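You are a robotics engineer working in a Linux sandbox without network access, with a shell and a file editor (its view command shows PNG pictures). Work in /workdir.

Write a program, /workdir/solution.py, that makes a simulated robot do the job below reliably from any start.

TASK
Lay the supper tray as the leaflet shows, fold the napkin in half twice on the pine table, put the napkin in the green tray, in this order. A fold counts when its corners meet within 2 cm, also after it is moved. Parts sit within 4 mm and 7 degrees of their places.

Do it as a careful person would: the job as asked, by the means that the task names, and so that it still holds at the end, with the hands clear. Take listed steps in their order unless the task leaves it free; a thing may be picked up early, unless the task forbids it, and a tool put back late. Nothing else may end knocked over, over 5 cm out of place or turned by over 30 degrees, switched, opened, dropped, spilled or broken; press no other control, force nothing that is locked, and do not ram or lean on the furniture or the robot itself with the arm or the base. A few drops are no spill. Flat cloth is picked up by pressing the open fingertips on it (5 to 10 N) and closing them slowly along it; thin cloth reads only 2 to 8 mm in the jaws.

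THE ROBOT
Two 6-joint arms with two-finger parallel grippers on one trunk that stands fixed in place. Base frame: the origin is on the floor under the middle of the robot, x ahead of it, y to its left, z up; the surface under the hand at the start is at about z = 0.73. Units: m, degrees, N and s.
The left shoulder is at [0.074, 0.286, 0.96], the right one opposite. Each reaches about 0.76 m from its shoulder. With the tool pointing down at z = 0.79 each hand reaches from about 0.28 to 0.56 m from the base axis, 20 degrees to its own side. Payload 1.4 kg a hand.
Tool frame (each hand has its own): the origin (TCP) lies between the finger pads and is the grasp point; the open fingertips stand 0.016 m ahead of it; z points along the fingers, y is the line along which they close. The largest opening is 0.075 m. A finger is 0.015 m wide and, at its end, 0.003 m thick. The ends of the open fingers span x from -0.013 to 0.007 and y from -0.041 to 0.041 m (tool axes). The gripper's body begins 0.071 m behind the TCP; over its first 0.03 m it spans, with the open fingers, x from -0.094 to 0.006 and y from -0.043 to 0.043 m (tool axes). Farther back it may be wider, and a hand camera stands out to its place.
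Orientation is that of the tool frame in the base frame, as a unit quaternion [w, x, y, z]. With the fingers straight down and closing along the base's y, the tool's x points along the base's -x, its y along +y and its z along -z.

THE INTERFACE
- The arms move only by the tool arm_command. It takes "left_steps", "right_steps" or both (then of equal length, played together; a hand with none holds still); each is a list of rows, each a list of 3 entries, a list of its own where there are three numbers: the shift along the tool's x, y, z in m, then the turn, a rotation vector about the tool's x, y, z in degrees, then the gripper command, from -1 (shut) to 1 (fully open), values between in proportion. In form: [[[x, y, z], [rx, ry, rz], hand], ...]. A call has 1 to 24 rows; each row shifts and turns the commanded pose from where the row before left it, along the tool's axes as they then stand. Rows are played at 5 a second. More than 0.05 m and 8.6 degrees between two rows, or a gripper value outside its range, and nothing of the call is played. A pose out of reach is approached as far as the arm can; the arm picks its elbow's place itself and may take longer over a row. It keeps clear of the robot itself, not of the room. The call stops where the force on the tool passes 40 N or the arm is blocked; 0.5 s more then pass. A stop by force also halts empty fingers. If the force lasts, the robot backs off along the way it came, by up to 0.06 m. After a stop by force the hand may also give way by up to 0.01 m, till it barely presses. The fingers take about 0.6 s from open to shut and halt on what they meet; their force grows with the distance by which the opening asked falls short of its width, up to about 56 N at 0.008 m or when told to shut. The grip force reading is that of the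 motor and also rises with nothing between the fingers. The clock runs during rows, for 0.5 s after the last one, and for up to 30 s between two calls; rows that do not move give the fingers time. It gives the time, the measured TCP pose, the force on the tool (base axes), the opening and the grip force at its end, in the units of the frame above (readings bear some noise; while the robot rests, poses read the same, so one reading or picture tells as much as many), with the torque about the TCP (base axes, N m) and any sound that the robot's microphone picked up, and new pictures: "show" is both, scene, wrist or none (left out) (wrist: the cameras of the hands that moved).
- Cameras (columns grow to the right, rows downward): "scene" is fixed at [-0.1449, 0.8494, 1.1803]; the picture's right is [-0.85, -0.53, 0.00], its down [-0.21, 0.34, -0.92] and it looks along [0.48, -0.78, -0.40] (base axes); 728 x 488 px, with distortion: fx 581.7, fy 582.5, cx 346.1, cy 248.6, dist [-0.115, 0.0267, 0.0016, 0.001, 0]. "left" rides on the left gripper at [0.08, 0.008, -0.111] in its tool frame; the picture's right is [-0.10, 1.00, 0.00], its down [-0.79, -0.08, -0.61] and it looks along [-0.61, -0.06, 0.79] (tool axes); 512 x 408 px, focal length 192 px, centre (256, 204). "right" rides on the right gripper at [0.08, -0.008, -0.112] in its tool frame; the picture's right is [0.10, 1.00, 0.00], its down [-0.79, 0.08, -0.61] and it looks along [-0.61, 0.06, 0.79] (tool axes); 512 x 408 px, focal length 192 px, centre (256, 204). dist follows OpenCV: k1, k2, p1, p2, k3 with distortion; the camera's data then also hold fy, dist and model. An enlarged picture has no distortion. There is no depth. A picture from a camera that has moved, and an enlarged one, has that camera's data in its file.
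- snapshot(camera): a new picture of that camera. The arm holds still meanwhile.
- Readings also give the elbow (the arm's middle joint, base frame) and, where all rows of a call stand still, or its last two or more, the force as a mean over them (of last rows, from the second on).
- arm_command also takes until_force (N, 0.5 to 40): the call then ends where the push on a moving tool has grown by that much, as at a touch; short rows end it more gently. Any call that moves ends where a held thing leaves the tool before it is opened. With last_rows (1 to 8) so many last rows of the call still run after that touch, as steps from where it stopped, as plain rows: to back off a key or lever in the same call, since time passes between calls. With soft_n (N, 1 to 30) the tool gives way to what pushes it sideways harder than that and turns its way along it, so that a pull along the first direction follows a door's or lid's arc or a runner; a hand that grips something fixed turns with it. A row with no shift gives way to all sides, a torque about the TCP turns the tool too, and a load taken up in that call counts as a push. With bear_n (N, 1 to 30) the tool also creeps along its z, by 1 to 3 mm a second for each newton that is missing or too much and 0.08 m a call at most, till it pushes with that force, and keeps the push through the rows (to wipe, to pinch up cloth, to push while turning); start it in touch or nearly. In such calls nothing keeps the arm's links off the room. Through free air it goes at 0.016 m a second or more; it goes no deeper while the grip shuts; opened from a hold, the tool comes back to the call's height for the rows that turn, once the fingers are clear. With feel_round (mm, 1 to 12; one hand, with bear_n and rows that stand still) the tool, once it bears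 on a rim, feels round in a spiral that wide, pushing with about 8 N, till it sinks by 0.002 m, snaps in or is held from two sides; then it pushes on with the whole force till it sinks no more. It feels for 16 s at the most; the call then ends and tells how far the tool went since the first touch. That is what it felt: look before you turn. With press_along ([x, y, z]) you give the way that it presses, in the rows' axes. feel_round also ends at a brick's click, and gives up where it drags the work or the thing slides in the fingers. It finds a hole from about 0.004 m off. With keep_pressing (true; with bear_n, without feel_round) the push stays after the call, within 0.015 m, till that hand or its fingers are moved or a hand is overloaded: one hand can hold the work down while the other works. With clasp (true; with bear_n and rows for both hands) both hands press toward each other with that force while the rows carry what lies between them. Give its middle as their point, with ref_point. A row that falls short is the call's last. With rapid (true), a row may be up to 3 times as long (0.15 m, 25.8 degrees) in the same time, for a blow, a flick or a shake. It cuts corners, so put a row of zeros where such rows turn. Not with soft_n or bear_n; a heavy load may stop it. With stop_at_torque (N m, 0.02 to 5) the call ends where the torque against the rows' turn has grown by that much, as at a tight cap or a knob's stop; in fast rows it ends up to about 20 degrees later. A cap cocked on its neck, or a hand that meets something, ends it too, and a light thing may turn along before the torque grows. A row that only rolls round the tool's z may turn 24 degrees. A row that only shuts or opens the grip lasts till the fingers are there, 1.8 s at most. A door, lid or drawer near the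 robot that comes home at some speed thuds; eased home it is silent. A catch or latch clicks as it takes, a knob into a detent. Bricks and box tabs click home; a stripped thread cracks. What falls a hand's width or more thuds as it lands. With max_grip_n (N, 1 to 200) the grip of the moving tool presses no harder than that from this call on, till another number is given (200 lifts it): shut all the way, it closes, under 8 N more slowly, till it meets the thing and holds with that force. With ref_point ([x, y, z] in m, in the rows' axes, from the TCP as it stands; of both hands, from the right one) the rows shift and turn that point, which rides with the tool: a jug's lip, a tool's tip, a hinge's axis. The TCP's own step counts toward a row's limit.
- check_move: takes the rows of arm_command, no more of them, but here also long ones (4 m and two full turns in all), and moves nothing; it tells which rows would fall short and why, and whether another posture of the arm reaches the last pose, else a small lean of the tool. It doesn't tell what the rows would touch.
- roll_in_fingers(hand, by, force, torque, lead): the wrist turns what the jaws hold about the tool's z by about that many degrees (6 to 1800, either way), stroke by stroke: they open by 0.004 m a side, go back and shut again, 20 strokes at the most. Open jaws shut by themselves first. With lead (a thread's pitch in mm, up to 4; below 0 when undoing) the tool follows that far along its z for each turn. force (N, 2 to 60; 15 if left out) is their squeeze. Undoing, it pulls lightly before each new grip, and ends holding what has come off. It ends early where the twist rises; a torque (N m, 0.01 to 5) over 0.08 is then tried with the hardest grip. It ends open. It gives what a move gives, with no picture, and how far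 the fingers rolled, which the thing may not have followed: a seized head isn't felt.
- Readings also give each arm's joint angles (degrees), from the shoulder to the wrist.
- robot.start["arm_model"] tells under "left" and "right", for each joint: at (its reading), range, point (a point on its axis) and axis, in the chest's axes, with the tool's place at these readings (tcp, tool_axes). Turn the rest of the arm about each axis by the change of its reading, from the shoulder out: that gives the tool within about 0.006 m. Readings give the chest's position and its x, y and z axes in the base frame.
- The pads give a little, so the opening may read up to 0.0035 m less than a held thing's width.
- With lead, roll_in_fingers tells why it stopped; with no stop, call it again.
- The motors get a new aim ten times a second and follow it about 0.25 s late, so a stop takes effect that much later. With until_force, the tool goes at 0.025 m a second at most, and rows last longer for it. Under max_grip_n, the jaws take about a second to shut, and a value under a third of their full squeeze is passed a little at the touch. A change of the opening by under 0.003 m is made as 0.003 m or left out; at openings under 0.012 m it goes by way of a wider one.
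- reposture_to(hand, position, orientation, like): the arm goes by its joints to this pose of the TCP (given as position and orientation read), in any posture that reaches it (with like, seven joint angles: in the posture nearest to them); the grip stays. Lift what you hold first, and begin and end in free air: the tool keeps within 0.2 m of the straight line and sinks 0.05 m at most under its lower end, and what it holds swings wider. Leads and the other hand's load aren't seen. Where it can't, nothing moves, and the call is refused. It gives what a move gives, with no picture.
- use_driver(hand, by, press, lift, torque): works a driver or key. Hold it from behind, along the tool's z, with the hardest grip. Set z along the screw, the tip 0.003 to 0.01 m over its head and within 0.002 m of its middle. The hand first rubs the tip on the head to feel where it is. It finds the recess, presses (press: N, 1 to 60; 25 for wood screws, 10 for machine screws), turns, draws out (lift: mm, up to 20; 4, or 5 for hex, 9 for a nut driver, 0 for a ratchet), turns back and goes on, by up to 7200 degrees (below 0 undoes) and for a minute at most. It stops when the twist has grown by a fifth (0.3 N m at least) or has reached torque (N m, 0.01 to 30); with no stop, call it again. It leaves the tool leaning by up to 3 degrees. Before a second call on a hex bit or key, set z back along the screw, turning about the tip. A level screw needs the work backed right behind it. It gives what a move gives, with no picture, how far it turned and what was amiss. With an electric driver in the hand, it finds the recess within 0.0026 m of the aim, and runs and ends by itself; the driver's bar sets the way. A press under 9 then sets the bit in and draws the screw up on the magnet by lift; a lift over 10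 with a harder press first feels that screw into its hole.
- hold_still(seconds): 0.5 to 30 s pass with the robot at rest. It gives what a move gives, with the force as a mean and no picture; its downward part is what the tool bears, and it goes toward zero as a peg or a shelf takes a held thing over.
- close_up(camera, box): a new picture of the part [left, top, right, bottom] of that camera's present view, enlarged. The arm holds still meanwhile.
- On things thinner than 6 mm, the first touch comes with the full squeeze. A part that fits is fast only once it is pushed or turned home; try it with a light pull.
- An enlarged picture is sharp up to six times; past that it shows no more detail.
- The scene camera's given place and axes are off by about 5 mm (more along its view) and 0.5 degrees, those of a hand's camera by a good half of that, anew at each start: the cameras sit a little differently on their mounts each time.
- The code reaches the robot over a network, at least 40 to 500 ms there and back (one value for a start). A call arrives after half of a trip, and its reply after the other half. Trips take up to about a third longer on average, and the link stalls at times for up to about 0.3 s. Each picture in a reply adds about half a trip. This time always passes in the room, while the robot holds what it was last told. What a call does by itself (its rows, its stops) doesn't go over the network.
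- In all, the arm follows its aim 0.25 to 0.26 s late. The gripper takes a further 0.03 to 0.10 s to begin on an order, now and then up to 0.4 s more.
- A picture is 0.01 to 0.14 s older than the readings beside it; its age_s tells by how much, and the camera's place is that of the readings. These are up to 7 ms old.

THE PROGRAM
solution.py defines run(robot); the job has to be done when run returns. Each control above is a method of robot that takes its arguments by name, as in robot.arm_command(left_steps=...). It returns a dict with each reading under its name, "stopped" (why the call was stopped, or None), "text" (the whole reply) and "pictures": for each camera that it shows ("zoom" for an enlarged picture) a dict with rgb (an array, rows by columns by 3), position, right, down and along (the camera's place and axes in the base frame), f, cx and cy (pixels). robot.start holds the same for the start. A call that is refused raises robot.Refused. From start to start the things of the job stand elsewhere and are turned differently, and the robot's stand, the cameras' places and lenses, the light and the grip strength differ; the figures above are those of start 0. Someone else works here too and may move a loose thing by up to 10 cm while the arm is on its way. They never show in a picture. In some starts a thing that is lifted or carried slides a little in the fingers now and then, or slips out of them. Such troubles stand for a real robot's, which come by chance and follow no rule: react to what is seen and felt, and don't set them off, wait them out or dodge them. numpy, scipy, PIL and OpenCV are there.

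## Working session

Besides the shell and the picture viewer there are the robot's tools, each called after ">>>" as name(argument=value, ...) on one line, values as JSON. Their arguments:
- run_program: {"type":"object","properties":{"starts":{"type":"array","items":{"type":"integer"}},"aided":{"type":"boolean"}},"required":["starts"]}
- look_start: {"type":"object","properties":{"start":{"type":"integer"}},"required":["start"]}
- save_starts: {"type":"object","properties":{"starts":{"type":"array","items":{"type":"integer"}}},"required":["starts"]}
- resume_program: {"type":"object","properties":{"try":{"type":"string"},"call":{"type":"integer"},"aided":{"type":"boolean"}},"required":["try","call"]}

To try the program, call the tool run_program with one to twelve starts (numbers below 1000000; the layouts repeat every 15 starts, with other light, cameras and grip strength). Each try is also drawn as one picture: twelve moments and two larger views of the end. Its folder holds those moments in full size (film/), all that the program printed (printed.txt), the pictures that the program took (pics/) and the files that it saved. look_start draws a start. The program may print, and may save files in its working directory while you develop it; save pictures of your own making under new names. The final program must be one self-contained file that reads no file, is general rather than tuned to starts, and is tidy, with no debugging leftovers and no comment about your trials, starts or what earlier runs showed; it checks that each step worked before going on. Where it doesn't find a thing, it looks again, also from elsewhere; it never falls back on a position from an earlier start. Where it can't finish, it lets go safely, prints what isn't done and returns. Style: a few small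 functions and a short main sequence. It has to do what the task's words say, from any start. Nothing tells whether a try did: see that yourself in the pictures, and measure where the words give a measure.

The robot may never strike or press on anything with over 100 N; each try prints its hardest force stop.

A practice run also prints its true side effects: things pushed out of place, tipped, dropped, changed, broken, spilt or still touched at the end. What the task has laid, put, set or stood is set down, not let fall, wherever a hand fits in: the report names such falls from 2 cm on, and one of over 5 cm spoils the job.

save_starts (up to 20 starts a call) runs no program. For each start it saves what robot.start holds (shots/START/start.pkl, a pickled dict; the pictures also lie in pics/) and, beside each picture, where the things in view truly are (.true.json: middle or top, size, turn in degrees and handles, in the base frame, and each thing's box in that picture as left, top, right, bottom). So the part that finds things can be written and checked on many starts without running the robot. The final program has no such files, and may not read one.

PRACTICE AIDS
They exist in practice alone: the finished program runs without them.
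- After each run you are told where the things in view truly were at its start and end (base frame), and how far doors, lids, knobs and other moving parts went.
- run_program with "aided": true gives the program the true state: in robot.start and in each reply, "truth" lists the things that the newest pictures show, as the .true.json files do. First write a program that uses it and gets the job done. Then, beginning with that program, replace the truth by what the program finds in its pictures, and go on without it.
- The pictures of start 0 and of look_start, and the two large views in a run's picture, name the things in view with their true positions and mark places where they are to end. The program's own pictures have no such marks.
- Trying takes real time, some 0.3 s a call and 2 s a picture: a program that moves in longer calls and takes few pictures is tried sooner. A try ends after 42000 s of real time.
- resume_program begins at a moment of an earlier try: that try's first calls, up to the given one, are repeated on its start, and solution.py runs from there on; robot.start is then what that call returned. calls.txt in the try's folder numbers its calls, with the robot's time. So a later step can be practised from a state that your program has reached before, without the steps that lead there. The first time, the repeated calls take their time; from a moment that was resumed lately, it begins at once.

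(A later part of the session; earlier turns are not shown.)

View /workdir/dev/m1.jpg

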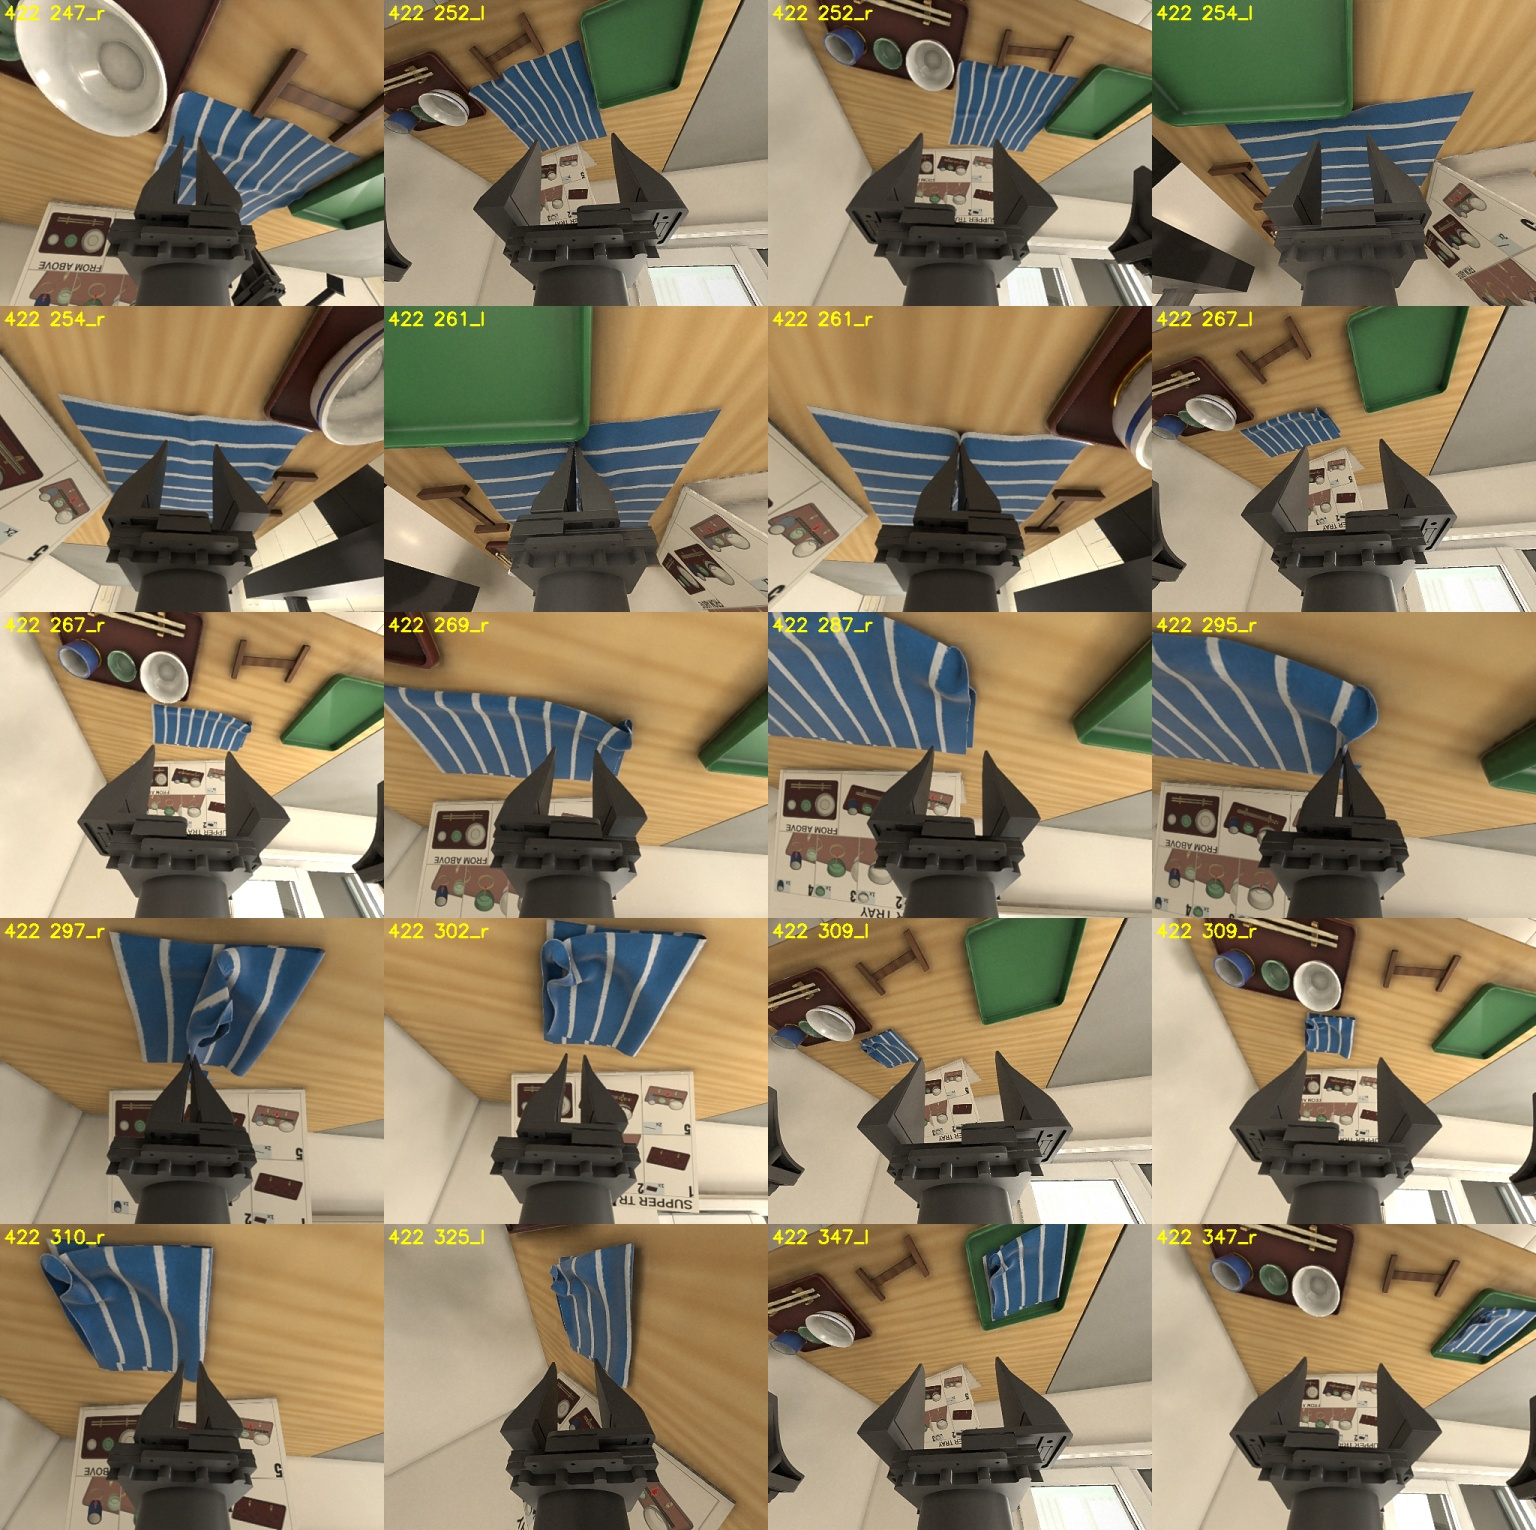

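```bash
cd /workdir && cat src/a_base.py | sed -n 1,400p
```

```text
"""Lay the supper tray, fold the napkin twice and put it in the green tray.

The arms' readings are several degrees off, so each picture of a known thing
also refines a model of each arm's errors. All poses are 4 x 4 matrices in the
base frame, and are true poses unless they are called readings.
"""
import contextlib
import functools
import itertools
from collections import namedtuple

import cv2
import numpy as np
from scipy import ndimage, signal
from scipy.spatial.transform import Rotation

TABLE = 0.73
HANDS = ("left", "right")
WIDE = 0.075    # largest opening of the jaws
TIP = 0.016     # how far the fingertips stand ahead of the TCP
STRETCHED = np.radians(25)    # with less bend in its elbow an arm no longer follows well
AHEAD, LEFT, UP = np.eye(3)


class Failed(Exception):
    """A step of the job could not be done."""


# ---------------------------------------------------------------- geometry

def unit(v):
    return v / np.maximum(np.linalg.norm(v, axis=-1, keepdims=True), 1e-12)


def turn(rotvec):
    return cv2.Rodrigues(np.array(rotvec, float))[0]


def turn_of(rotation):
    return Rotation.from_matrix(rotation).as_rotvec()


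def pose(position=(0, 0, 0), rotation=np.eye(3)):
    result = np.eye(4)
    result[:3, :3], result[:3, 3] = rotation, position
    return result


def flat_pose(x, y, z=TABLE, yaw=0.0):
    return pose((x, y, z), turn(UP * np.radians(yaw)))


def yaw_of(direction):
    return np.degrees(np.arctan2(direction[1], direction[0]))


def level(frame):
    return flat_pose(*frame[:3, 3], yaw_of(frame[:3, 0]))


def lean_of(frame):
    return np.degrees(np.arccos(np.clip(frame[2, 2], -1, 1)))


def apply(frame, points):
    return np.asarray(points) @ frame[:3, :3].T + frame[:3, 3]


def shifted(frame, by):
    return pose(frame[:3, 3] + by, frame[:3, :3])


def difference(a, b):
    """The shift and the turn, in base axes, that lead from pose a to pose b."""
    return np.r_[b[:3, 3] - a[:3, 3], turn_of(b[:3, :3] @ a[:3, :3].T)]


def advanced(frame, by):
    return pose(frame[:3, 3] + by[:3], turn(by[3:]) @ frame[:3, :3])


def pointing(yaw, tilt=0.0, roll=0.0):
    """Tool axes with the fingers leaning from straight down: by tilt toward yaw, by roll to the left of it."""
    return Rotation.from_euler("ZXY", [yaw, roll, 180 - tilt], degrees=True).as_matrix()


def tips_at(point, rotation):
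    return pose(point - TIP * rotation[:, 2], rotation)


def finger_at(point, rotation, side, opening):
    """The tool's pose when the tip of the finger on that side is at the point."""
    return tips_at(point - rotation[:, 1] * np.sign(rotation[:, 1] @ side) * opening / 2, rotation)


def leaned(rotation, toward, degrees):
    return turn(np.cross(toward, UP) * np.radians(degrees)) @ rotation


def circle(radius, count=48):
    angles = np.linspace(0, 2 * np.pi, count, endpoint=False)
    return radius * np.c_[np.cos(angles), np.sin(angles), np.zeros(count)]


class Chain:
    """Kinematics of one arm; joint angles are in radians."""

    def __init__(self, model, chest):
        self.used = [j for j, axis in enumerate(model["axis"]) if any(axis)]
        self.axes = unit(np.array(model["axis"])[self.used])
        self.points = np.array(model["point"])[self.used] + chest
        self.home = np.radians(model["at"])[self.used]
        self.limits = np.radians(model["range"])[self.used]
        self.tool = pose(model["tcp"] + chest, turn(turn_of(np.transpose(model["tool_axes"]))))

    def forward(self, joints):
        """The tool's pose and its Jacobian."""
        frame, axes, points = np.eye(4), [], []
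        for axis, point, angle in zip(self.axes, self.points, joints - self.home):
            axes.append(frame[:3, :3] @ axis)
            points.append(apply(frame, point))
            rotation = turn(axis * angle)
            frame = frame @ pose(point - rotation @ point, rotation)
        frame = frame @ self.tool
        return frame, np.c_[np.cross(axes, frame[:3, 3] - points), axes].T

    def inverse(self, target, joints):
        """Joint angles that come nearest to the target, and the distance left over."""
        for _ in range(25):
            frame, jacobian = self.forward(joints)
            error = difference(frame, target)
            if np.abs(error).max() < 2e-5:
                break
            step = jacobian.T @ np.linalg.solve(jacobian @ jacobian.T + 1e-5 * np.eye(6), error)
            joints = joints + step * min(1.0, 0.5 / np.abs(step).max())
            joints[2] = max(joints[2], STRETCHED - 0.15)
        return joints, np.linalg.norm(error)


class Estimate:
    """A Kalman filter over named groups of unknowns."""

    def __init__(self):
        self.mean, self.cov, self.slots = np.zeros(0), np.zeros((0, 0)), {}

    def reset(self, name, mean, sigma):
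        if name not in self.slots:
            self.slots[name] = len(self.mean) + np.arange(len(sigma))
            self.mean = np.pad(self.mean, (0, len(sigma)))
            self.cov = np.pad(self.cov, (0, len(sigma)))
        self.fade(name, 0.0, sigma)
        self.mean[self.slots[name]] = mean

    def fade(self, name, kept, sigma):
        """Keep only a share of a group, and add new uncertainty to it."""
        slot = self.slots[name]
        self.mean[slot] *= kept
        self.cov[slot] *= kept
        self.cov[:, slot] *= kept
        self.cov[slot, slot] += np.square(sigma)

    def get(self, name, mean=None):
        return (self.mean if mean is None else mean)[self.slots[name]]

    def put(self, name, frame, sigma):
        self.reset(name, np.r_[frame[:3, 3], turn_of(frame[:3, :3])], sigma)

    def where(self, name, mean=None):
        values = self.get(name, mean)
        return pose(values[:3], turn(values[3:]))

    def solve(self, residuals, names, mean, outlier):
        """A robust Gauss-Newton step from mean; the result is not yet taken over."""
        errors = residuals(mean)
        jacobian = np.zeros((len(errors), len(mean)))
        for i in np.concatenate([self.slots[name] for name in names]):
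            nudged = mean.copy()
            nudged[i] += 1e-6
            jacobian[:, i] = (residuals(nudged) - errors) / 1e-6
        prior, step = np.linalg.inv(self.cov), np.zeros(len(mean))
        for scale in outlier * np.array([4, 2, 1, 1, 1]):
            weighted = jacobian.T / (1 + ((errors + jacobian @ step) / scale) ** 2) ** 2
            cov = np.linalg.inv(prior + weighted @ jacobian)
            step = cov @ (prior @ (self.mean - mean) - weighted @ errors)
        return mean + step, (cov + cov.T) / 2

    def update(self, residuals, names, outlier):
        self.mean, self.cov = self.solve(residuals, names, self.mean, outlier)
```

```bash
cd /workdir && grep -n "class Arm" -A135 src/b_models.py; cat dev/x.sh; cat dev/build.py
```

```text
#!/bin/bash
# x.sh exp.py 'V-dict' states...
echo "V = $2" > /workdir/dev/v.py; e=$1; shift; shift; python3 /workdir/dev/build.py $e+v.py "$@"
"""build.py final | build.py a.py+b.py+.. [RUN:CALL ...] -> solution.py ; RUN:CALL embeds the state after that call (resume(r) restores it)"""
import sys,glob,pickle,zlib,base64,numpy as np
src=''.join(open(f).read() for f in sorted(glob.glob('/workdir/src/*.py')))
a=sys.argv[1:]
if a==['final']: out=''.join(l for l in src.splitlines(True) if not l.rstrip().endswith('# DEV')).rstrip()+'\n'
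else:
    out=src+open('/workdir/dev/head.py').read(); B={}
    for x in a[1:]:
        run,call=x.split(':'); log=pickle.load(open('/workdir/runs/%s/log.pkl'%run.replace('_','_start'),'rb')); call=int(call)
        s={k:v for k,v in log[0][2].items() if k not in('truth','text')}
        s['pictures']={c:{**p,'rgb':np.zeros_like(p['rgb'])} for c,p in s['pictures'].items()}
        T={}
        for e in log[:call+1]:
            for t in e[2].get('truth') or []: T[t['name']]=t
        r=[e[2] for e in log[:call+1] if 'left_position' in e[2]][-1]
        B[int(run.split('_')[1])]=(list(r['left_position'])+list(r['right_position']),base64.b64encode(zlib.compress(pickle.dumps((s,log[call+1][3],T)))).decode())
    out+='\nBLOBS=%r\n'%B
    if a: out+=''.join(open('/workdir/dev/'+f).read() for f in a[0].split('+'))
compile(out,'solution.py','exec'); open('/workdir/solution.py','w').write(out); print(len(out.splitlines()),'lines')
```

```bash
cd /workdir && grep -n "^class \|^def " src/*.py | cut -c1-140; grep -n "class Arm" -A125 src/c_seeing.py src/b_models.py | cut -d- -f3- | head -150
```

```text
src/a_base.py:25:class Failed(Exception):
src/a_base.py:31:def unit(v):
src/a_base.py:35:def turn(rotvec):
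src/a_base.py:39:def turn_of(rotation):
src/a_base.py:43:def pose(position=(0, 0, 0), rotation=np.eye(3)):
src/a_base.py:49:def flat_pose(x, y, z=TABLE, yaw=0.0):
src/a_base.py:53:def yaw_of(direction):
src/a_base.py:57:def level(frame):
src/a_base.py:61:def lean_of(frame):
src/a_base.py:65:def apply(frame, points):
src/a_base.py:69:def shifted(frame, by):
src/a_base.py:73:def difference(a, b):
src/a_base.py:78:def advanced(frame, by):
src/a_base.py:82:def pointing(yaw, tilt=0.0, roll=0.0):
src/a_base.py:87:def tips_at(point, rotation):
src/a_base.py:91:def finger_at(point, rotation, side, opening):
src/a_base.py:96:def leaned(rotation, toward, degrees):
src/a_base.py:100:def circle(radius, count=48):
src/a_base.py:105:class Chain:
src/a_base.py:140:class Estimate:
src/b_models.py:3:class Edge(namedtuple("Edge", "rows outward colour top_only")):
src/b_models.py:16:class Silhouette(namedtuple("Silhouette", "body cover colour")):
src/b_models.py:43:def lathed(profile):
src/b_models.py:47:def round_edge(profile, colour, top_only=False, centre=(0, 0), sense=1):
src/b_models.py:51:def straight_edges(corners, heights, colour, trim, top_only=False):
src/b_models.py:61:def rectangle(x, y):
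src/b_models.py:123:def side_edges(name):
src/b_models.py:143:def gripper_pieces(opening):
src/c_seeing.py:3:class Arm:
src/c_seeing.py:93:def camera_reading(picture):
src/c_seeing.py:98:def hues(rgb):
src/c_seeing.py:104:def colour_gains(rgb):
src/c_seeing.py:117:class View:
src/c_seeing.py:164:def blot(mask, pixels, border):
src/c_seeing.py:171:def sample(image, pixels):
src/c_seeing.py:176:def find_edge(view, edge, camera, reach, clear):
src/c_seeing.py:203:def unhidden(view, name):
src/c_seeing.py:217:def fit(view, name, reach=0.005, least=0.55, mean=None, edges=None):
src/c_seeing.py:241:def fit_fingers(view):
src/c_seeing.py:269:def from_above(view, z=TABLE):
src/c_seeing.py:278:def stencil(outlines, yaw, margin):
src/c_seeing.py:289:def best_match(mask, around, seen, outlines, yaws=(0,), margin=0.02):
src/d_moving.py:6:def row(begin, end, opening):
src/d_moving.py:12:def allowed(arm, path, opening):
src/d_moving.py:21:def play(rows, show="none", **options):
src/d_moving.py:46:def move(paths, step=0.03, opening=None, **options):
src/d_moving.py:66:def grip(arms, opening, count=1, **options):
src/d_moving.py:71:def holding(arm):
src/d_moving.py:75:def steer(targets):
src/d_moving.py:86:def glance(arm, around=None):
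src/e_survey.py:14:def lookout(x, y, z, *angles):
src/e_survey.py:18:def find_tray(view, name, known):
src/e_survey.py:38:def find_wall(view):
src/e_survey.py:49:def overview(arms):
src/e_survey.py:66:def find_obstacles(estimate, masks):
src/e_survey.py:84:def survey(arms):
src/f_finding.py:8:def hand_points(opening):
src/f_finding.py:14:def box_gaps(estimate, points, names):
src/f_finding.py:24:def clearance(estimate, points, but=None):
src/f_finding.py:33:def plan_way(arm, begin, end, points, heights, load=None):
src/f_finding.py:57:def travel(arm, target, opening):
src/f_finding.py:66:def overlook(arm, point, distance=0.32):
src/f_finding.py:85:def place_of(estimate, name):
src/f_finding.py:89:def within_reach(arm):
src/f_finding.py:93:def spot_vessel(view, name):
src/f_finding.py:111:def spot_stick(view, name):
src/f_finding.py:140:def look(arm, reply=None):
src/f_finding.py:147:def measure(arm, name, frame, least=0.77):
src/f_finding.py:171:def find(view, name):
src/f_finding.py:178:def search(arm, names):
src/g_laying.py:3:def holds(name):
src/g_laying.py:17:def plan_grip(arm, name, opening):
src/g_laying.py:48:def pick_up(arm, name, hold, opening):
src/g_laying.py:73:def set_down(arm, name, hold, nudge):
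src/g_laying.py:96:def let_go(arm):
src/g_laying.py:106:def offset_of(estimate, name):
src/g_laying.py:110:def in_place(estimate, name, within, across=1.0):
src/g_laying.py:119:def lay(arm, name, seen=False, nudge=0.0):
src/g_laying.py:142:def square_sticks(arm):
src/g_laying.py:164:def misplaced(arm, within):
src/h_touch.py:6:def tip(arm):
src/h_touch.py:10:def bearing(arm, target, force, torque=0.0):
src/h_touch.py:18:def stroke(plans, **options):
src/h_touch.py:34:def feel_height(arm, height):
src/h_touch.py:41:def ease_of(arm, target, opening):
src/h_touch.py:49:def easiest(arm, choices, opening):
src/h_touch.py:62:def reaching(arm, points, choices, opening):
src/h_touch.py:67:def hover(targets, opening):
src/h_touch.py:75:def press(targets, force):
src/h_touch.py:91:def ease_off(targets, *heights):
src/h_touch.py:99:def shut(arms, height, **options):
src/h_touch.py:108:def check_held(arms):
src/i_napkin.py:7:def cloth_points(masks, frame):
src/i_napkin.py:20:def expect_napkin(arms, near):
src/i_napkin.py:24:def find_napkin(arms):
src/i_napkin.py:39:def frame_of(corners, model, weights=(1, 1, 1, 1)):
src/i_napkin.py:46:def free_place(estimate, half, gaps, wish, strain):
src/i_napkin.py:62:def pull(ways):
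src/i_napkin.py:81:def stretch(arms, corners, place, pair):
src/i_napkin.py:91:def slide(arms, frame, place):
src/i_napkin.py:99:def free_corner(arm, corner):
src/i_napkin.py:131:def spread_napkin(arms, rucked=False):
src/j_folding.py:7:def extent(values):
src/j_folding.py:13:def ends_of(view, frame, height=0.0):
src/j_folding.py:20:def end_of_strip(view, frame, side):
src/j_folding.py:30:def side_of(view, frame):
src/j_folding.py:41:def from_side(arm, frame, spot):
src/j_folding.py:50:def aim_at_middle(arms, frame, biases):
src/j_folding.py:66:def pinch_ridge(frame, targets):
src/j_folding.py:80:def take_by_middle(arms):
src/j_folding.py:97:def rub(targets, opening):
src/j_folding.py:103:def smooth(targets):
src/j_folding.py:112:def place_for_strip(arm):
src/j_folding.py:124:def fold_across(arms):
src/j_folding.py:153:def layer_left(arm, end):
src/j_folding.py:159:def scoop_end(arm, end):
src/j_folding.py:199:def find_folded(arms, shares, within):
src/j_folding.py:208:def crease(arm, edge, spots, yaw, opening):
src/j_folding.py:222:def stripe_gaps(view, end):
src/j_folding.py:232:def skim(arm, way, opening):
src/j_folding.py:240:def lay_wings(arm, end):
src/j_folding.py:264:def press_corner(arm, end):
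src/j_folding.py:274:def fold_along(arms):
src/j_folding.py:311:def take_by_fold(arm, edge):
src/j_folding.py:347:def draw_into_tray(arm, tilt):
src/j_folding.py:371:def put_away(arms):
src/k_main.py:3:def leave_cloth(arms):
src/k_main.py:15:def attempt(step, arms):
src/k_main.py:27:def lay_tray(arms):
src/k_main.py:53:def run(robot):
src/c_seeing.py:3:class Arm:
    """One arm with the estimate of its errors."""

    # Joint offsets, shift of the base, shift of the tool, shift and turn of the camera.
    SIGMA = np.r_[np.radians([0.5, 1, 1, 4, 3, 4]), [0.02] * 3, [0.006] * 3, [0.003] * 3, [0.005] * 3]
    # What those leave unexplained; it changes as the joints move.
    SLACK = np.array([0.0012] * 3 + [0.004] * 3)

    def __init__(self, robot, hand, estimate):
        start = robot.start
        self.robot, self.hand, self.estimate, self.slack = robot, hand, estimate, hand + " slack"
        self.chain = Chain(start["arm_model"][hand], np.array(start["chest position"]))
        self.joints, self.side = self.chain.home, 1 if hand == "left" else -1
        estimate.reset(hand, 0.0, self.SIGMA)
        estimate.reset(self.slack, 0.0, self.SLACK)
        self.read(start)
        self.aim, self.asked, self.load = self.reading, self.opening, 0.0
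        self.mount = np.linalg.inv(self.reading) @ camera_reading(start["pictures"][hand])
        self.gains = colour_gains(start["pictures"][hand]["rgb"])
        self.anchor()

    def anchor(self):
        """Take in that the fingertips lie within some millimetres of their reading."""
        def residuals(mean):
            return (self.tool(mean=mean) - self.reading)[:3, 3] / 0.007
        self.estimate.update(residuals, [self.hand], 9)

    def read(self, reply):
        w, x, y, z = reply[self.hand + "_orientation"]
        self.opening = reply[self.hand + "_opening"]
        self.force = np.array(reply.get(self.hand + "_mean force", reply[self.hand + "_force"]))
        self.follow(pose(reply[self.hand + "_position"], Rotation.from_quat([x, y, z, w]).as_matrix()))

    def follow(self, reading):
        joints = self.chain.inverse(reading, self.joints)[0]
        kept = np.exp(-np.linalg.norm(joints - self.joints))
        self.estimate.fade(self.slack, kept, self.SLACK * np.sqrt(1 - kept ** 2))
        self.reading, self.joints = reading, joints

    def tool(self, joints=None, mean=None):
        errors, slack = self.estimate.get(self.hand, mean), self.estimate.get(self.slack, mean)
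        frame = self.chain.forward((self.joints if joints is None else joints) + errors[:6])[0]
        return pose(apply(frame, errors[9:12]) + errors[6:9] + slack[:3], turn(slack[3:]) @ frame[:3, :3])

    def camera_in_tool(self, mean=None):
        errors = self.estimate.get(self.hand, mean)
        return pose(self.mount[:3, 3] + errors[12:15], turn(errors[15:]) @ self.mount[:3, :3])

    def joints_for(self, target):
        """The joint readings at which the tool truly has this pose, and the distance left over."""
        errors, slack = self.estimate.get(self.hand), self.estimate.get(self.slack)
        rotation = turn(-slack[3:]) @ target[:3, :3]
        position = target[:3, 3] - slack[:3] - errors[6:9] - rotation @ errors[9:12]
        joints, miss = self.chain.inverse(pose(position, rotation), self.chain.home)
        return joints - errors[:6], miss

    def reading_for(self, target):
        joints = self.joints_for(target)[0]
        return self.chain.forward(joints)[0] @ np.linalg.inv(self.tool(joints)) @ target

    def bend(self, joints):
        """The elbow's angle, less a margin for how far the wrist truly lies from where it reads."""
        shift = np.r_[self.estimate.get(self.hand)[6:9], 0, 0, 0]
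        change = np.linalg.pinv(self.chain.forward(joints)[1])[2] @ shift
        return joints[2] + min(0.75 * change, -0.5 * change)

    def room(self, target):
        """Degrees left to the nearest joint limit, or to a stretched elbow; below 0 out of reach."""
        joints, miss = self.joints_for(target)
        if miss > 1e-3:
            return -90.0
        low, high = self.chain.limits.T
        return np.degrees(min(*(joints - low), *(high - joints), 2 * (self.bend(joints) - STRETCHED)))

    def nearer(self, target, by):
        return shifted(target, by * unit((self.chain.points[0] - target[:3, 3]) * (1, 1, 0)))

    def check_reach(self, target):
        if self.room(target) < 0 and self.room(self.nearer(target, 0.012)) < 0:
            raise Failed("a pose is out of reach")

    def drawn_in(self, reading):
        """This reading, or one nearer to the shoulder if it would stretch the elbow."""
        for _ in range(20):
            if self.bend(self.chain.inverse(reading, self.joints)[0]) > STRETCHED - 0.02:
                break
            reading = self.nearer(reading, 0.004)
        return reading


def camera_reading(picture):
    axes = np.c_[picture["right"], picture["down"], picture["along"]]
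    return pose(picture["position"], turn(turn_of(axes)))


def hues(rgb):
    """How far each pixel tends to yellow rather than blue, and to red rather than green."""
    r, g, b = np.moveaxis(np.log(rgb + 6), -1, 0)
    return g - b, r - 1.45 * g + 0.45 * b


def colour_gains(rgb):
    """The gains that take a camera's colour cast and dimness out of a picture of the pine table."""
    rgb, gains = cv2.blur(np.float32(rgb), (3, 3)), np.ones(3)
    for _ in range(3):
        warm, tint = hues(rgb * gains)
        woody = (rgb[..., 0] > 45) & (rgb[..., 0] < 250) & (np.abs(tint - PINE_TINT) < 0.17) & (warm > 0.25)
        if woody.mean() > 0.02:
            excess = np.median(warm[woody]) - PINE_WARMTH
            gains *= np.exp([PINE_TINT - np.median(tint[woody]) - 0.45 * excess, 0, excess])
            gains *= max(1, PINE_LIGHT / np.median(rgb[woody, 1])) / gains[1]
    return np.float32(gains)


class View:
    """A picture from a hand's camera. It is to be used before that hand moves on."""

    def __init__(self, arm, picture):
        arm.follow(camera_reading(picture) @ np.linalg.inv(arm.mount))
        self.arm, self.f, self.centre = arm, picture["f"], np.array([picture["cx"], picture["cy"]]) - 0.5
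        self.rgb = cv2.GaussianBlur(picture["rgb"] * arm.gains, (0, 0), 0.7)

    def camera(self, mean=None):
        return self.arm.tool(mean=mean) @ self.arm.camera_in_tool(mean)

    def pixels(self, points, camera=None):
```

```bash
cd /workdir && cat dev/head.py; cat src/i_napkin.py
```

```text
# ================================================================ dev harness
import sys, pickle, time, traceback, base64, zlib
np.set_printoptions(linewidth=200, suppress=True, precision=4)
A = np.array
class Rec:
    def __init__(s, robot):
        s.r = robot; s.start = robot.start; s.Refused = robot.Refused; s.log = [('start', {}, robot.start, None)]; s.last = dict(robot.start); s.arms = []; s.T = {}; s.note(robot.start); s.extra = {}; s.t0 = time.time()
    def note(s, r):
        st = [t for t in r.get('truth') or [] if t['name'] == 'long chopstick']
        if st: s.T['sticks'] = st
        for t in r.get('truth') or []: s.T[t['name']] = t
    def state(s):
        if not s.arms: return None
        e = s.arms[0].estimate
        return pickle.dumps((e.__dict__, [{k: v for k, v in a.__dict__.items() if k not in ('robot', 'estimate', 'chain')} for a in s.arms], s.extra))
    def __getattr__(s, n):
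        def f(**k):
            st = s.state()
            if time.time() - s.t0 > 2700: raise RuntimeError('wall time')
            r = getattr(s.r, n)(**k); s.last.update(r); s.note(r)
            q = dict(r); q['pictures'] = {c: {**p, 'rgb': cv2.imencode('.jpg', p['rgb'], [cv2.IMWRITE_JPEG_QUALITY, 94, cv2.IMWRITE_JPEG_SAMPLING_FACTOR, cv2.IMWRITE_JPEG_SAMPLING_FACTOR_444])[1].ravel()} for c, p in (r.get('pictures') or {}).items()}
            s.log.append((n, k, q, st))
            o = {a: b for a, b in k.items() if not a.endswith('_steps') and b != 'none'}
            if 't' in r and n != 'snapshot':
                print('#%d t=%.1f' % (len(s.log) - 1, r['t']), o or '', r.get('stopped') or '', *['%s%d %s F%s o=%.1f g=%.0f' % (h[0], len(k[h + '_steps']), np.round(r[h + '_position'], 3), r[h + '_force'], r[h + '_opening'] * 1e3, r[h + '_grip_force']) for h in HANDS if h + '_steps' in k])
            elif n == 'check_move': 'fall short' in r['text'] and print('#%d' % (len(s.log) - 1), r['text'][:110])
            else: print('#%d' % (len(s.log) - 1), n, o)
            return r
        return f
REC = [None]
def TRACE(kind, *a):
    if kind == 'fit':
        view, name, mean, points, pixels, found, matched, res = a
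        d = difference(view.arm.tool(), view.arm.tool(mean=mean)); e = view.arm.estimate
        print('   fit', view.arm.hand[0], name, len(found), int(found.sum()), int(matched), round(float(np.median(abs(res))), 2), 'arm', np.round(d[:3] * 1e3, 1), np.round(np.degrees(d[3:]), 1), 'at', np.round(e.get(name, mean)[:3], 4), np.round(np.degrees(e.get(name, mean)[3:]), 1))
    elif kind == 'final':
        for n in PLACES: print('FINAL', end=''); TRACE('error', a[0], n)
        print()
    elif kind == 'picture0': a[0].robot.snapshot(camera=a[0].hand)
    elif kind == 'arms': REC[0].arms = a[0]
    elif kind == 'picture': a[0].robot.snapshot(camera=a[0].hand); TRACE('error', *a)
    elif kind == 'error':
        arm, n = a; e = arm.estimate; T = REC[0].T
        if 'supper tray' not in T: return
        tr = T['supper tray']; W = np.linalg.inv(flat_pose(*tr['centre'][:2], TABLE, tr['yaw'] + 90)); L = np.linalg.inv(e.where('tray')) @ e.where(n)
        h = VESSELS[n].height / 2 if n in VESSELS else 0; c = apply(L, [0, 0, h])
        t = T[n] if n in VESSELS else min(T['sticks'], key=lambda t: np.linalg.norm(apply(W, t['centre']) - c))
        print('   ERR', n, 'est-true', np.round((c - apply(W, t['centre'])) * 1e3, 1), 'true-place', np.round((apply(W, t['centre']) - PLACES[n] - UP * h) * 1e3, 1), 'tilt', round(lean_of(L), 1), t.get('tilt'), 'yaw', round(yaw_of(L[:3, 0]), 1), t.get('yaw'))
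    elif kind == 'drift': print('   drift', a[0], *['%s%s' % ((d[:3] * 1e3).round(1), np.degrees(d[3:]).round(1)) for d in (difference(g, m.tool()) for m, g in a[1].items())])
    elif kind == 'tips': a[0].robot.close_up(camera=a[0].hand, box=[126, 70, 386, 278])
    elif kind == 'napkin':
        t = REC[0].T.get('napkin')
        if t: print('  napkin', a[0], t['own_corners'], t['top_z'], t['lies_open'])
    elif kind == 'corners':
        t = REC[0].T.get('napkin'); print('   corners', (a[0][:, :2] * 1e3).round().astype(int).tolist(), *[(np.array(x) * 1).tolist() for x in a[1:]])
        if t: print('  napkin seen', t['own_corners'], t['top_z'], t['lies_open'])
    elif kind == 'caught':
        T = REC[0].T
        if 'napkin' in T: g = T['green tray']; print('   NOTE caught', np.round(apply(np.linalg.inv(flat_pose(*g['centre'][:2], TABLE, g['yaw'] + 90)), T['napkin']['own_corners'][2]) * 1e3), g['centre'], g['yaw'], g.get('tilt'))
    elif kind == 'scene': scene_zoom(*a)
    elif kind == 'truth':
        for n in a:
            t = REC[0].T.get(n)
            for t in (t if isinstance(t, list) else [t] if t else []): print('   TRUTH', n, {k: v for k, v in t.items() if k not in ('name', 'box', 'size', 'corners')})
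    else: print('  ', kind, *a)
def scene_zoom(p, w):
    r = REC[0]; c = r.start['pictures']['scene']; d = A(p) - c['position']
    x, y = d @ c['right'] / (d @ c['along']), d @ c['down'] / (d @ c['along']); s = 1 + c['dist'][0] * (x * x + y * y)
    u = A([c['f'] * x * s + c['cx'], c['f'] * y * s + c['cy']]); h = w * c['f'] / np.linalg.norm(d); H, W = c['rgb'].shape[:2]
    try: r.close_up(camera='scene', box=[int(max(0, u[0] - h)), int(max(0, u[1] - h * .67)), int(min(W, u[0] + h)), int(min(H, u[1] + h * .67))])
    except r.Refused as e: print(e)
def resume(rec):
    now = rec.start; k = min(BLOBS, key=lambda k: np.linalg.norm(np.r_[now['left_position'], now['right_position']] - BLOBS[k][0]))
    start, state, T = pickle.loads(zlib.decompress(base64.b64decode(BLOBS[k][1]))); rec.start = start; rec.T = {**T, **rec.T}; rec.log[0] = ('start', {}, {**start, 'truth': list(T.values())}, None)
    e, arms_state, rec.extra = pickle.loads(state); est = Estimate(); arms = [Arm(rec, h, est) for h in HANDS]; est.__dict__.update(e)
    for a, d in zip(arms, arms_state): a.__dict__.update(d); a.aim = a.reading; a.load = 0; a.asked = a.opening * (a.opening > .009)
    rec.arms = arms
    return arms, k
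_run = globals().get('run')
def run(robot):
    sys.stdout = open('out.txt', 'w', buffering=1)
    rec = REC[0] = Rec(robot); t0 = time.time(); c0 = time.process_time()
    try: (globals().get('main') or _run)(rec)
    except Exception: traceback.print_exc(file=sys.stdout)
    finally: pickle.dump(rec.log, open('log.pkl', 'wb')); print('wall', time.time() - t0, 'cpu', time.process_time() - c0)
# ---------------------------------------------------------------- spreading the napkin

# The napkin's corners in its own frame: far left, near left, near right, far right.
SQUARE = np.pad(rectangle(1, 1), ((0, 0), (0, 1)))


def cloth_points(masks, frame):
    """The points that the napkin covers, in a frame that lies on it or near it."""
    blue = ndimage.binary_opening(masks["cloth"])
    patches = ndimage.label(ndimage.binary_dilation(blue, iterations=5))[0]
    nearness = np.exp(-np.sum((GRID[blue] - frame[:2, 3]) ** 2, axis=1) / 0.25 ** 2) * (masks["blue"][blue] + 0.25)
    if nearness.sum() < 100:
        raise Failed("the napkin is not in sight")
    weights = np.bincount(patches[blue], nearness)
    blue &= (weights > 0.3 * weights.max())[patches]
    striped = ndimage.binary_dilation(blue, np.ones((1, 9))) & (masks["cloth"] | masks["white"])
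    return (GRID[striped] - frame[:2, 3]) @ frame[:2, :2]


def expect_napkin(arms, near):
    arms[0].estimate.reset("napkin", near, [0.1] * 3)


def find_napkin(arms):
    """The napkin's corners, and which of them lie clear of other things."""
    estimate, masks, corners = arms[0].estimate, overview(arms), []
    near = flat_pose(*estimate.get("napkin")[:2])
    near = near @ flat_pose(0, 0, 0, (cv2.minAreaRect(np.float32(cloth_points(masks, near)))[2] + 45) % 90 - 45)
    points = np.pad(cloth_points(masks, near), ((0, 0), (0, 1)))
    for way in SQUARE:
        around = points[np.linalg.norm(points - points[np.argmax(points @ way)], axis=1) < 0.025]
        corners.append(way * ((way * around).max(axis=0) + 0.0015))    # blur rounds the corner off
    corners = apply(near, corners)
    clear = box_gaps(estimate, corners + 0.01 * UP, ["green tray", "stand"]) > 0.003
    TRACE("corners", corners, clear)  # DEV
    return corners, clear


def frame_of(corners, model, weights=(1, 1, 1, 1)):
    """The level frame in which the model's corners come nearest to these."""
    middles = [np.average(points, axis=0, weights=weights) for points in (corners, model)]
    seen, own = ((points - middle) @ (1, 1j, 0) for points, middle in zip((corners, model), middles))
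    return flat_pose(*middles[0], np.angle(np.sum(weights * seen * own.conj()), deg=True)) @ pose(-middles[1])


def free_place(estimate, half, gaps, wish, strain):
    """The frame near the wish where a rectangle keeps these gaps with least strain; how much it beats the wish."""
    def cost(middles, yaw):
        total = 0.002 * np.sum((middles - wish[:2, 3]) ** 2, axis=1) + strain(middles, yaw)
        for name in gaps.keys() & estimate.slots.keys():
            other = estimate.where(name)
            axes = np.c_[flat_pose(0, 0, 0, yaw)[:2, :2], other[:2, :2]]
            apart = np.abs((middles - other[:2, 3]) @ axes) - np.abs(axes.T @ axes) @ np.r_[half, BOXES[name].half]
            total += np.maximum(gaps[name] - apart.max(axis=1), 0) ** 2 + 9 * np.minimum(apart.max(axis=1), 0) ** 2
        return np.sqrt(total.min()), *middles[total.argmin()], yaw

    nearby = GRID[np.abs(GRID - wish[:2, 3]).max(axis=2) < 0.15]
    least, x, y, yaw = min(cost(nearby, yaw) for yaw in range(-20, 26))
    return flat_pose(x, y, TABLE, yaw), cost(wish[None, :2, 3], yaw_of(wish[:3, 0]))[0] - least


def pull(ways):
    """Press each hand's fingertips on the cloth and draw it along one of that hand's ways, from begin to end."""
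    starts, shifts, force = {}, {}, 5
    for arm, own in ways.items():
        choices = [([begin, end, begin + HOVER * UP, end + HOVER * UP],
                    pointing(yaw_of(end - arm.chain.points[0]) + arm.side * aside, tilt))
                   for begin, end in own for aside in (0, 30) for tilt in (15, 5, 25, 35, 45)]
        (begin, end, *_), axes = easiest(arm, choices, 0.014)
        # The soft joints trail by some millimetres.
        starts[arm], shifts[arm] = tips_at(begin + CLOTH * UP, axes), end - begin + 0.007 * unit(end - begin)
    shares = np.linspace(0, 1, 3 + int(max(map(np.linalg.norm, shifts.values())) / 0.008))[1:]
    hover(starts, 0.014)
    press(starts, force)
    # Going ahead before going aside clears the tray's corner.
    stroke({arm: [(shifted(starts[arm], shift * share ** np.array([0.8, 1.5, 1])), arm.asked, force)
                  for share in shares] for arm, shift in shifts.items()})
    ease_off({arm: shifted(starts[arm], shift) for arm, shift in shifts.items()}, 0.008, 0.025, HOVER)


def stretch(arms, corners, place, pair):
    """Draw a left and a right corner of the napkin to where they belong when it lies flat in this place."""
    ways = {}
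    for arm, i in zip(arms, pair):
        shift = apply(place, SQUARE[i] * NAPKIN / 2) - corners[i]
        spots = [corners[i] - place[:3, :3] @ (SQUARE[i] * (inset, 0.028, 0)) for inset in (0.028, 0.05, 0.075, 0.11)]
        ways[arm] = [(spot, spot + share * shift) for share in (1, 0.6) for spot in spots]
    pull(ways)


def slide(arms, frame, place):
    """Draw the flat napkin from one place to the other."""
    ahead = (place - frame)[0, 3] > -0.005
    pull({arm: [(apply(frame, (x, y, 0)), apply(place, (x, y, 0)))
                for x in ((0.06, 0.09, 0.03, 0) if ahead else (-0.04, 0)) for y in sides]
          for arm, sides in zip(arms, ((0.09, 0.06), (-0.13,)))})


def free_corner(arm, corner):
    """Free a corner that is caught in the green tray's wall: pinch it short, and lever the fingers against the rim."""
    foot, wide, hardest, freed = pose(corner, arm.estimate.where("green tray")[:3, :3]), 0.052, 0.0, False

    def beside_wall(gap, opening, lean=-3):    # this lean puts the load on the finger that gathers
        return foot @ finger_at(np.array([0.014, -gap, CLOTH]), leaned(pointing(0, 10), -LEFT, lean), LEFT, opening)

    hover({arm: beside_wall(0.015, wide)}, wide)
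    press({arm: beside_wall(0.015, wide)}, 7)
    stroke({arm: [(beside_wall(0.011, width), width, 7 if width > 0.01 else 2)
                  for width in [*np.linspace(wide, 0.016, 8)[1:], 0.008, 0, 0]]})
    TRACE("NOTE corner", arm.opening)  # DEV
    TRACE("tips", arm)  # DEV
    for torque in np.clip(np.arange(0, 3.6, 0.2), 0.7, 3):
        lean, gap = -np.degrees(np.arcsin(arm.tool()[:3, 2] @ foot[:3, 1])), (corner - tip(arm)) @ foot[:3, 1]
        if lean > 63 or not holding(arm):
            break
        levering = bearing(arm, beside_wall(gap, 0, lean + 3), 10, -torque * foot[:3, 0])
        reply = play({arm: [(levering, 0.0)] * 2}, rapid=True)
        felt = reply[arm.hand + "_wrist_torque"] @ foot[:3, 0]
        hardest, freed = max(hardest, felt), felt < hardest - 0.35
        TRACE("NOTE lever", torque, round(lean, 1), arm.opening, round(gap * 1e3), round(felt, 2), round((tip(arm)[2] - TABLE) * 1e3), reply['left_force'], reply['stopped'])  # DEV
        if reply["stopped"] or freed:
            break
    arm.load = 0.0
    move({arm: [shifted(arm.tool(), (0, -0.022 if freed else -0.004, 0.008))]})
    grip([arm], 0.016)
    move({arm: [shifted(beside_wall(0.06, 0), HOVER * UP)]})
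    TRACE("tips", arm)  # DEV
    TRACE("caught")  # DEV


def spread_napkin(arms, rucked=False):
    """Draw the napkin flat and clear of the other things; its frame."""
    def strain(middles, yaw):
        return (0.0009 * yaw) ** 2 + 0.4 * np.maximum(middles[:, 0] - 0.552, 0) ** 2

    estimate, model, corners, caught = arms[0].estimate, SQUARE * NAPKIN / 2, np.zeros((4, 3)), False
    gaps = {"green tray": 0.018, "tray": 0.002, "stand": 0.006, "leaflet": 0.012}
    for pulls in range(10):
        before, (corners, clear) = corners, find_napkin(arms)
        frame = frame_of(corners, model, clear + 0.05)
        place, gain = free_place(estimate, model[0, :2], gaps, frame, strain)
        touching = box_gaps(estimate, corners, ["green tray"]) < 0.003
        stayed = touching & (np.linalg.norm(corners - before, axis=1) < 0.006)
        slack, *pair = max((clear[i] * clear[j] * (np.linalg.norm(model[i] - model[j])
                                                   - np.linalg.norm(corners[i] - corners[j])), i, j)
                           for i, j in itertools.product((0, 1), (2, 3)))
        # A corner that merely lies beside the wall lets the rest of the napkin come to its place.
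        caught = stayed.any() and (caught or gain + slack > 0.017)
        TRACE("NOTE spread", np.round(difference(frame, place)[[0, 1, 5]] * [1e3, 1e3, 57.3]), "gain", round(gain * 1e3), "slack", round(slack * 1e3), pair, "caught" * int(caught))  # DEV
        if caught:
            free_corner(arms[0], corners[stayed][0])
        elif slack > 0.013 + 0.002 * pulls or (rucked and not pulls):
            stretch(arms, corners, place, pair)
        elif gain > 0.01 + 0.001 * pulls or (touching & ~stayed).any():
            slide(arms, frame, place)
        else:
            return frame
        if touching.any():    # a caught corner drags the tray along
            estimate.put("green tray", estimate.where("green tray"), ON_TABLE)
    raise Failed("the napkin does not come to lie flat and free")
```

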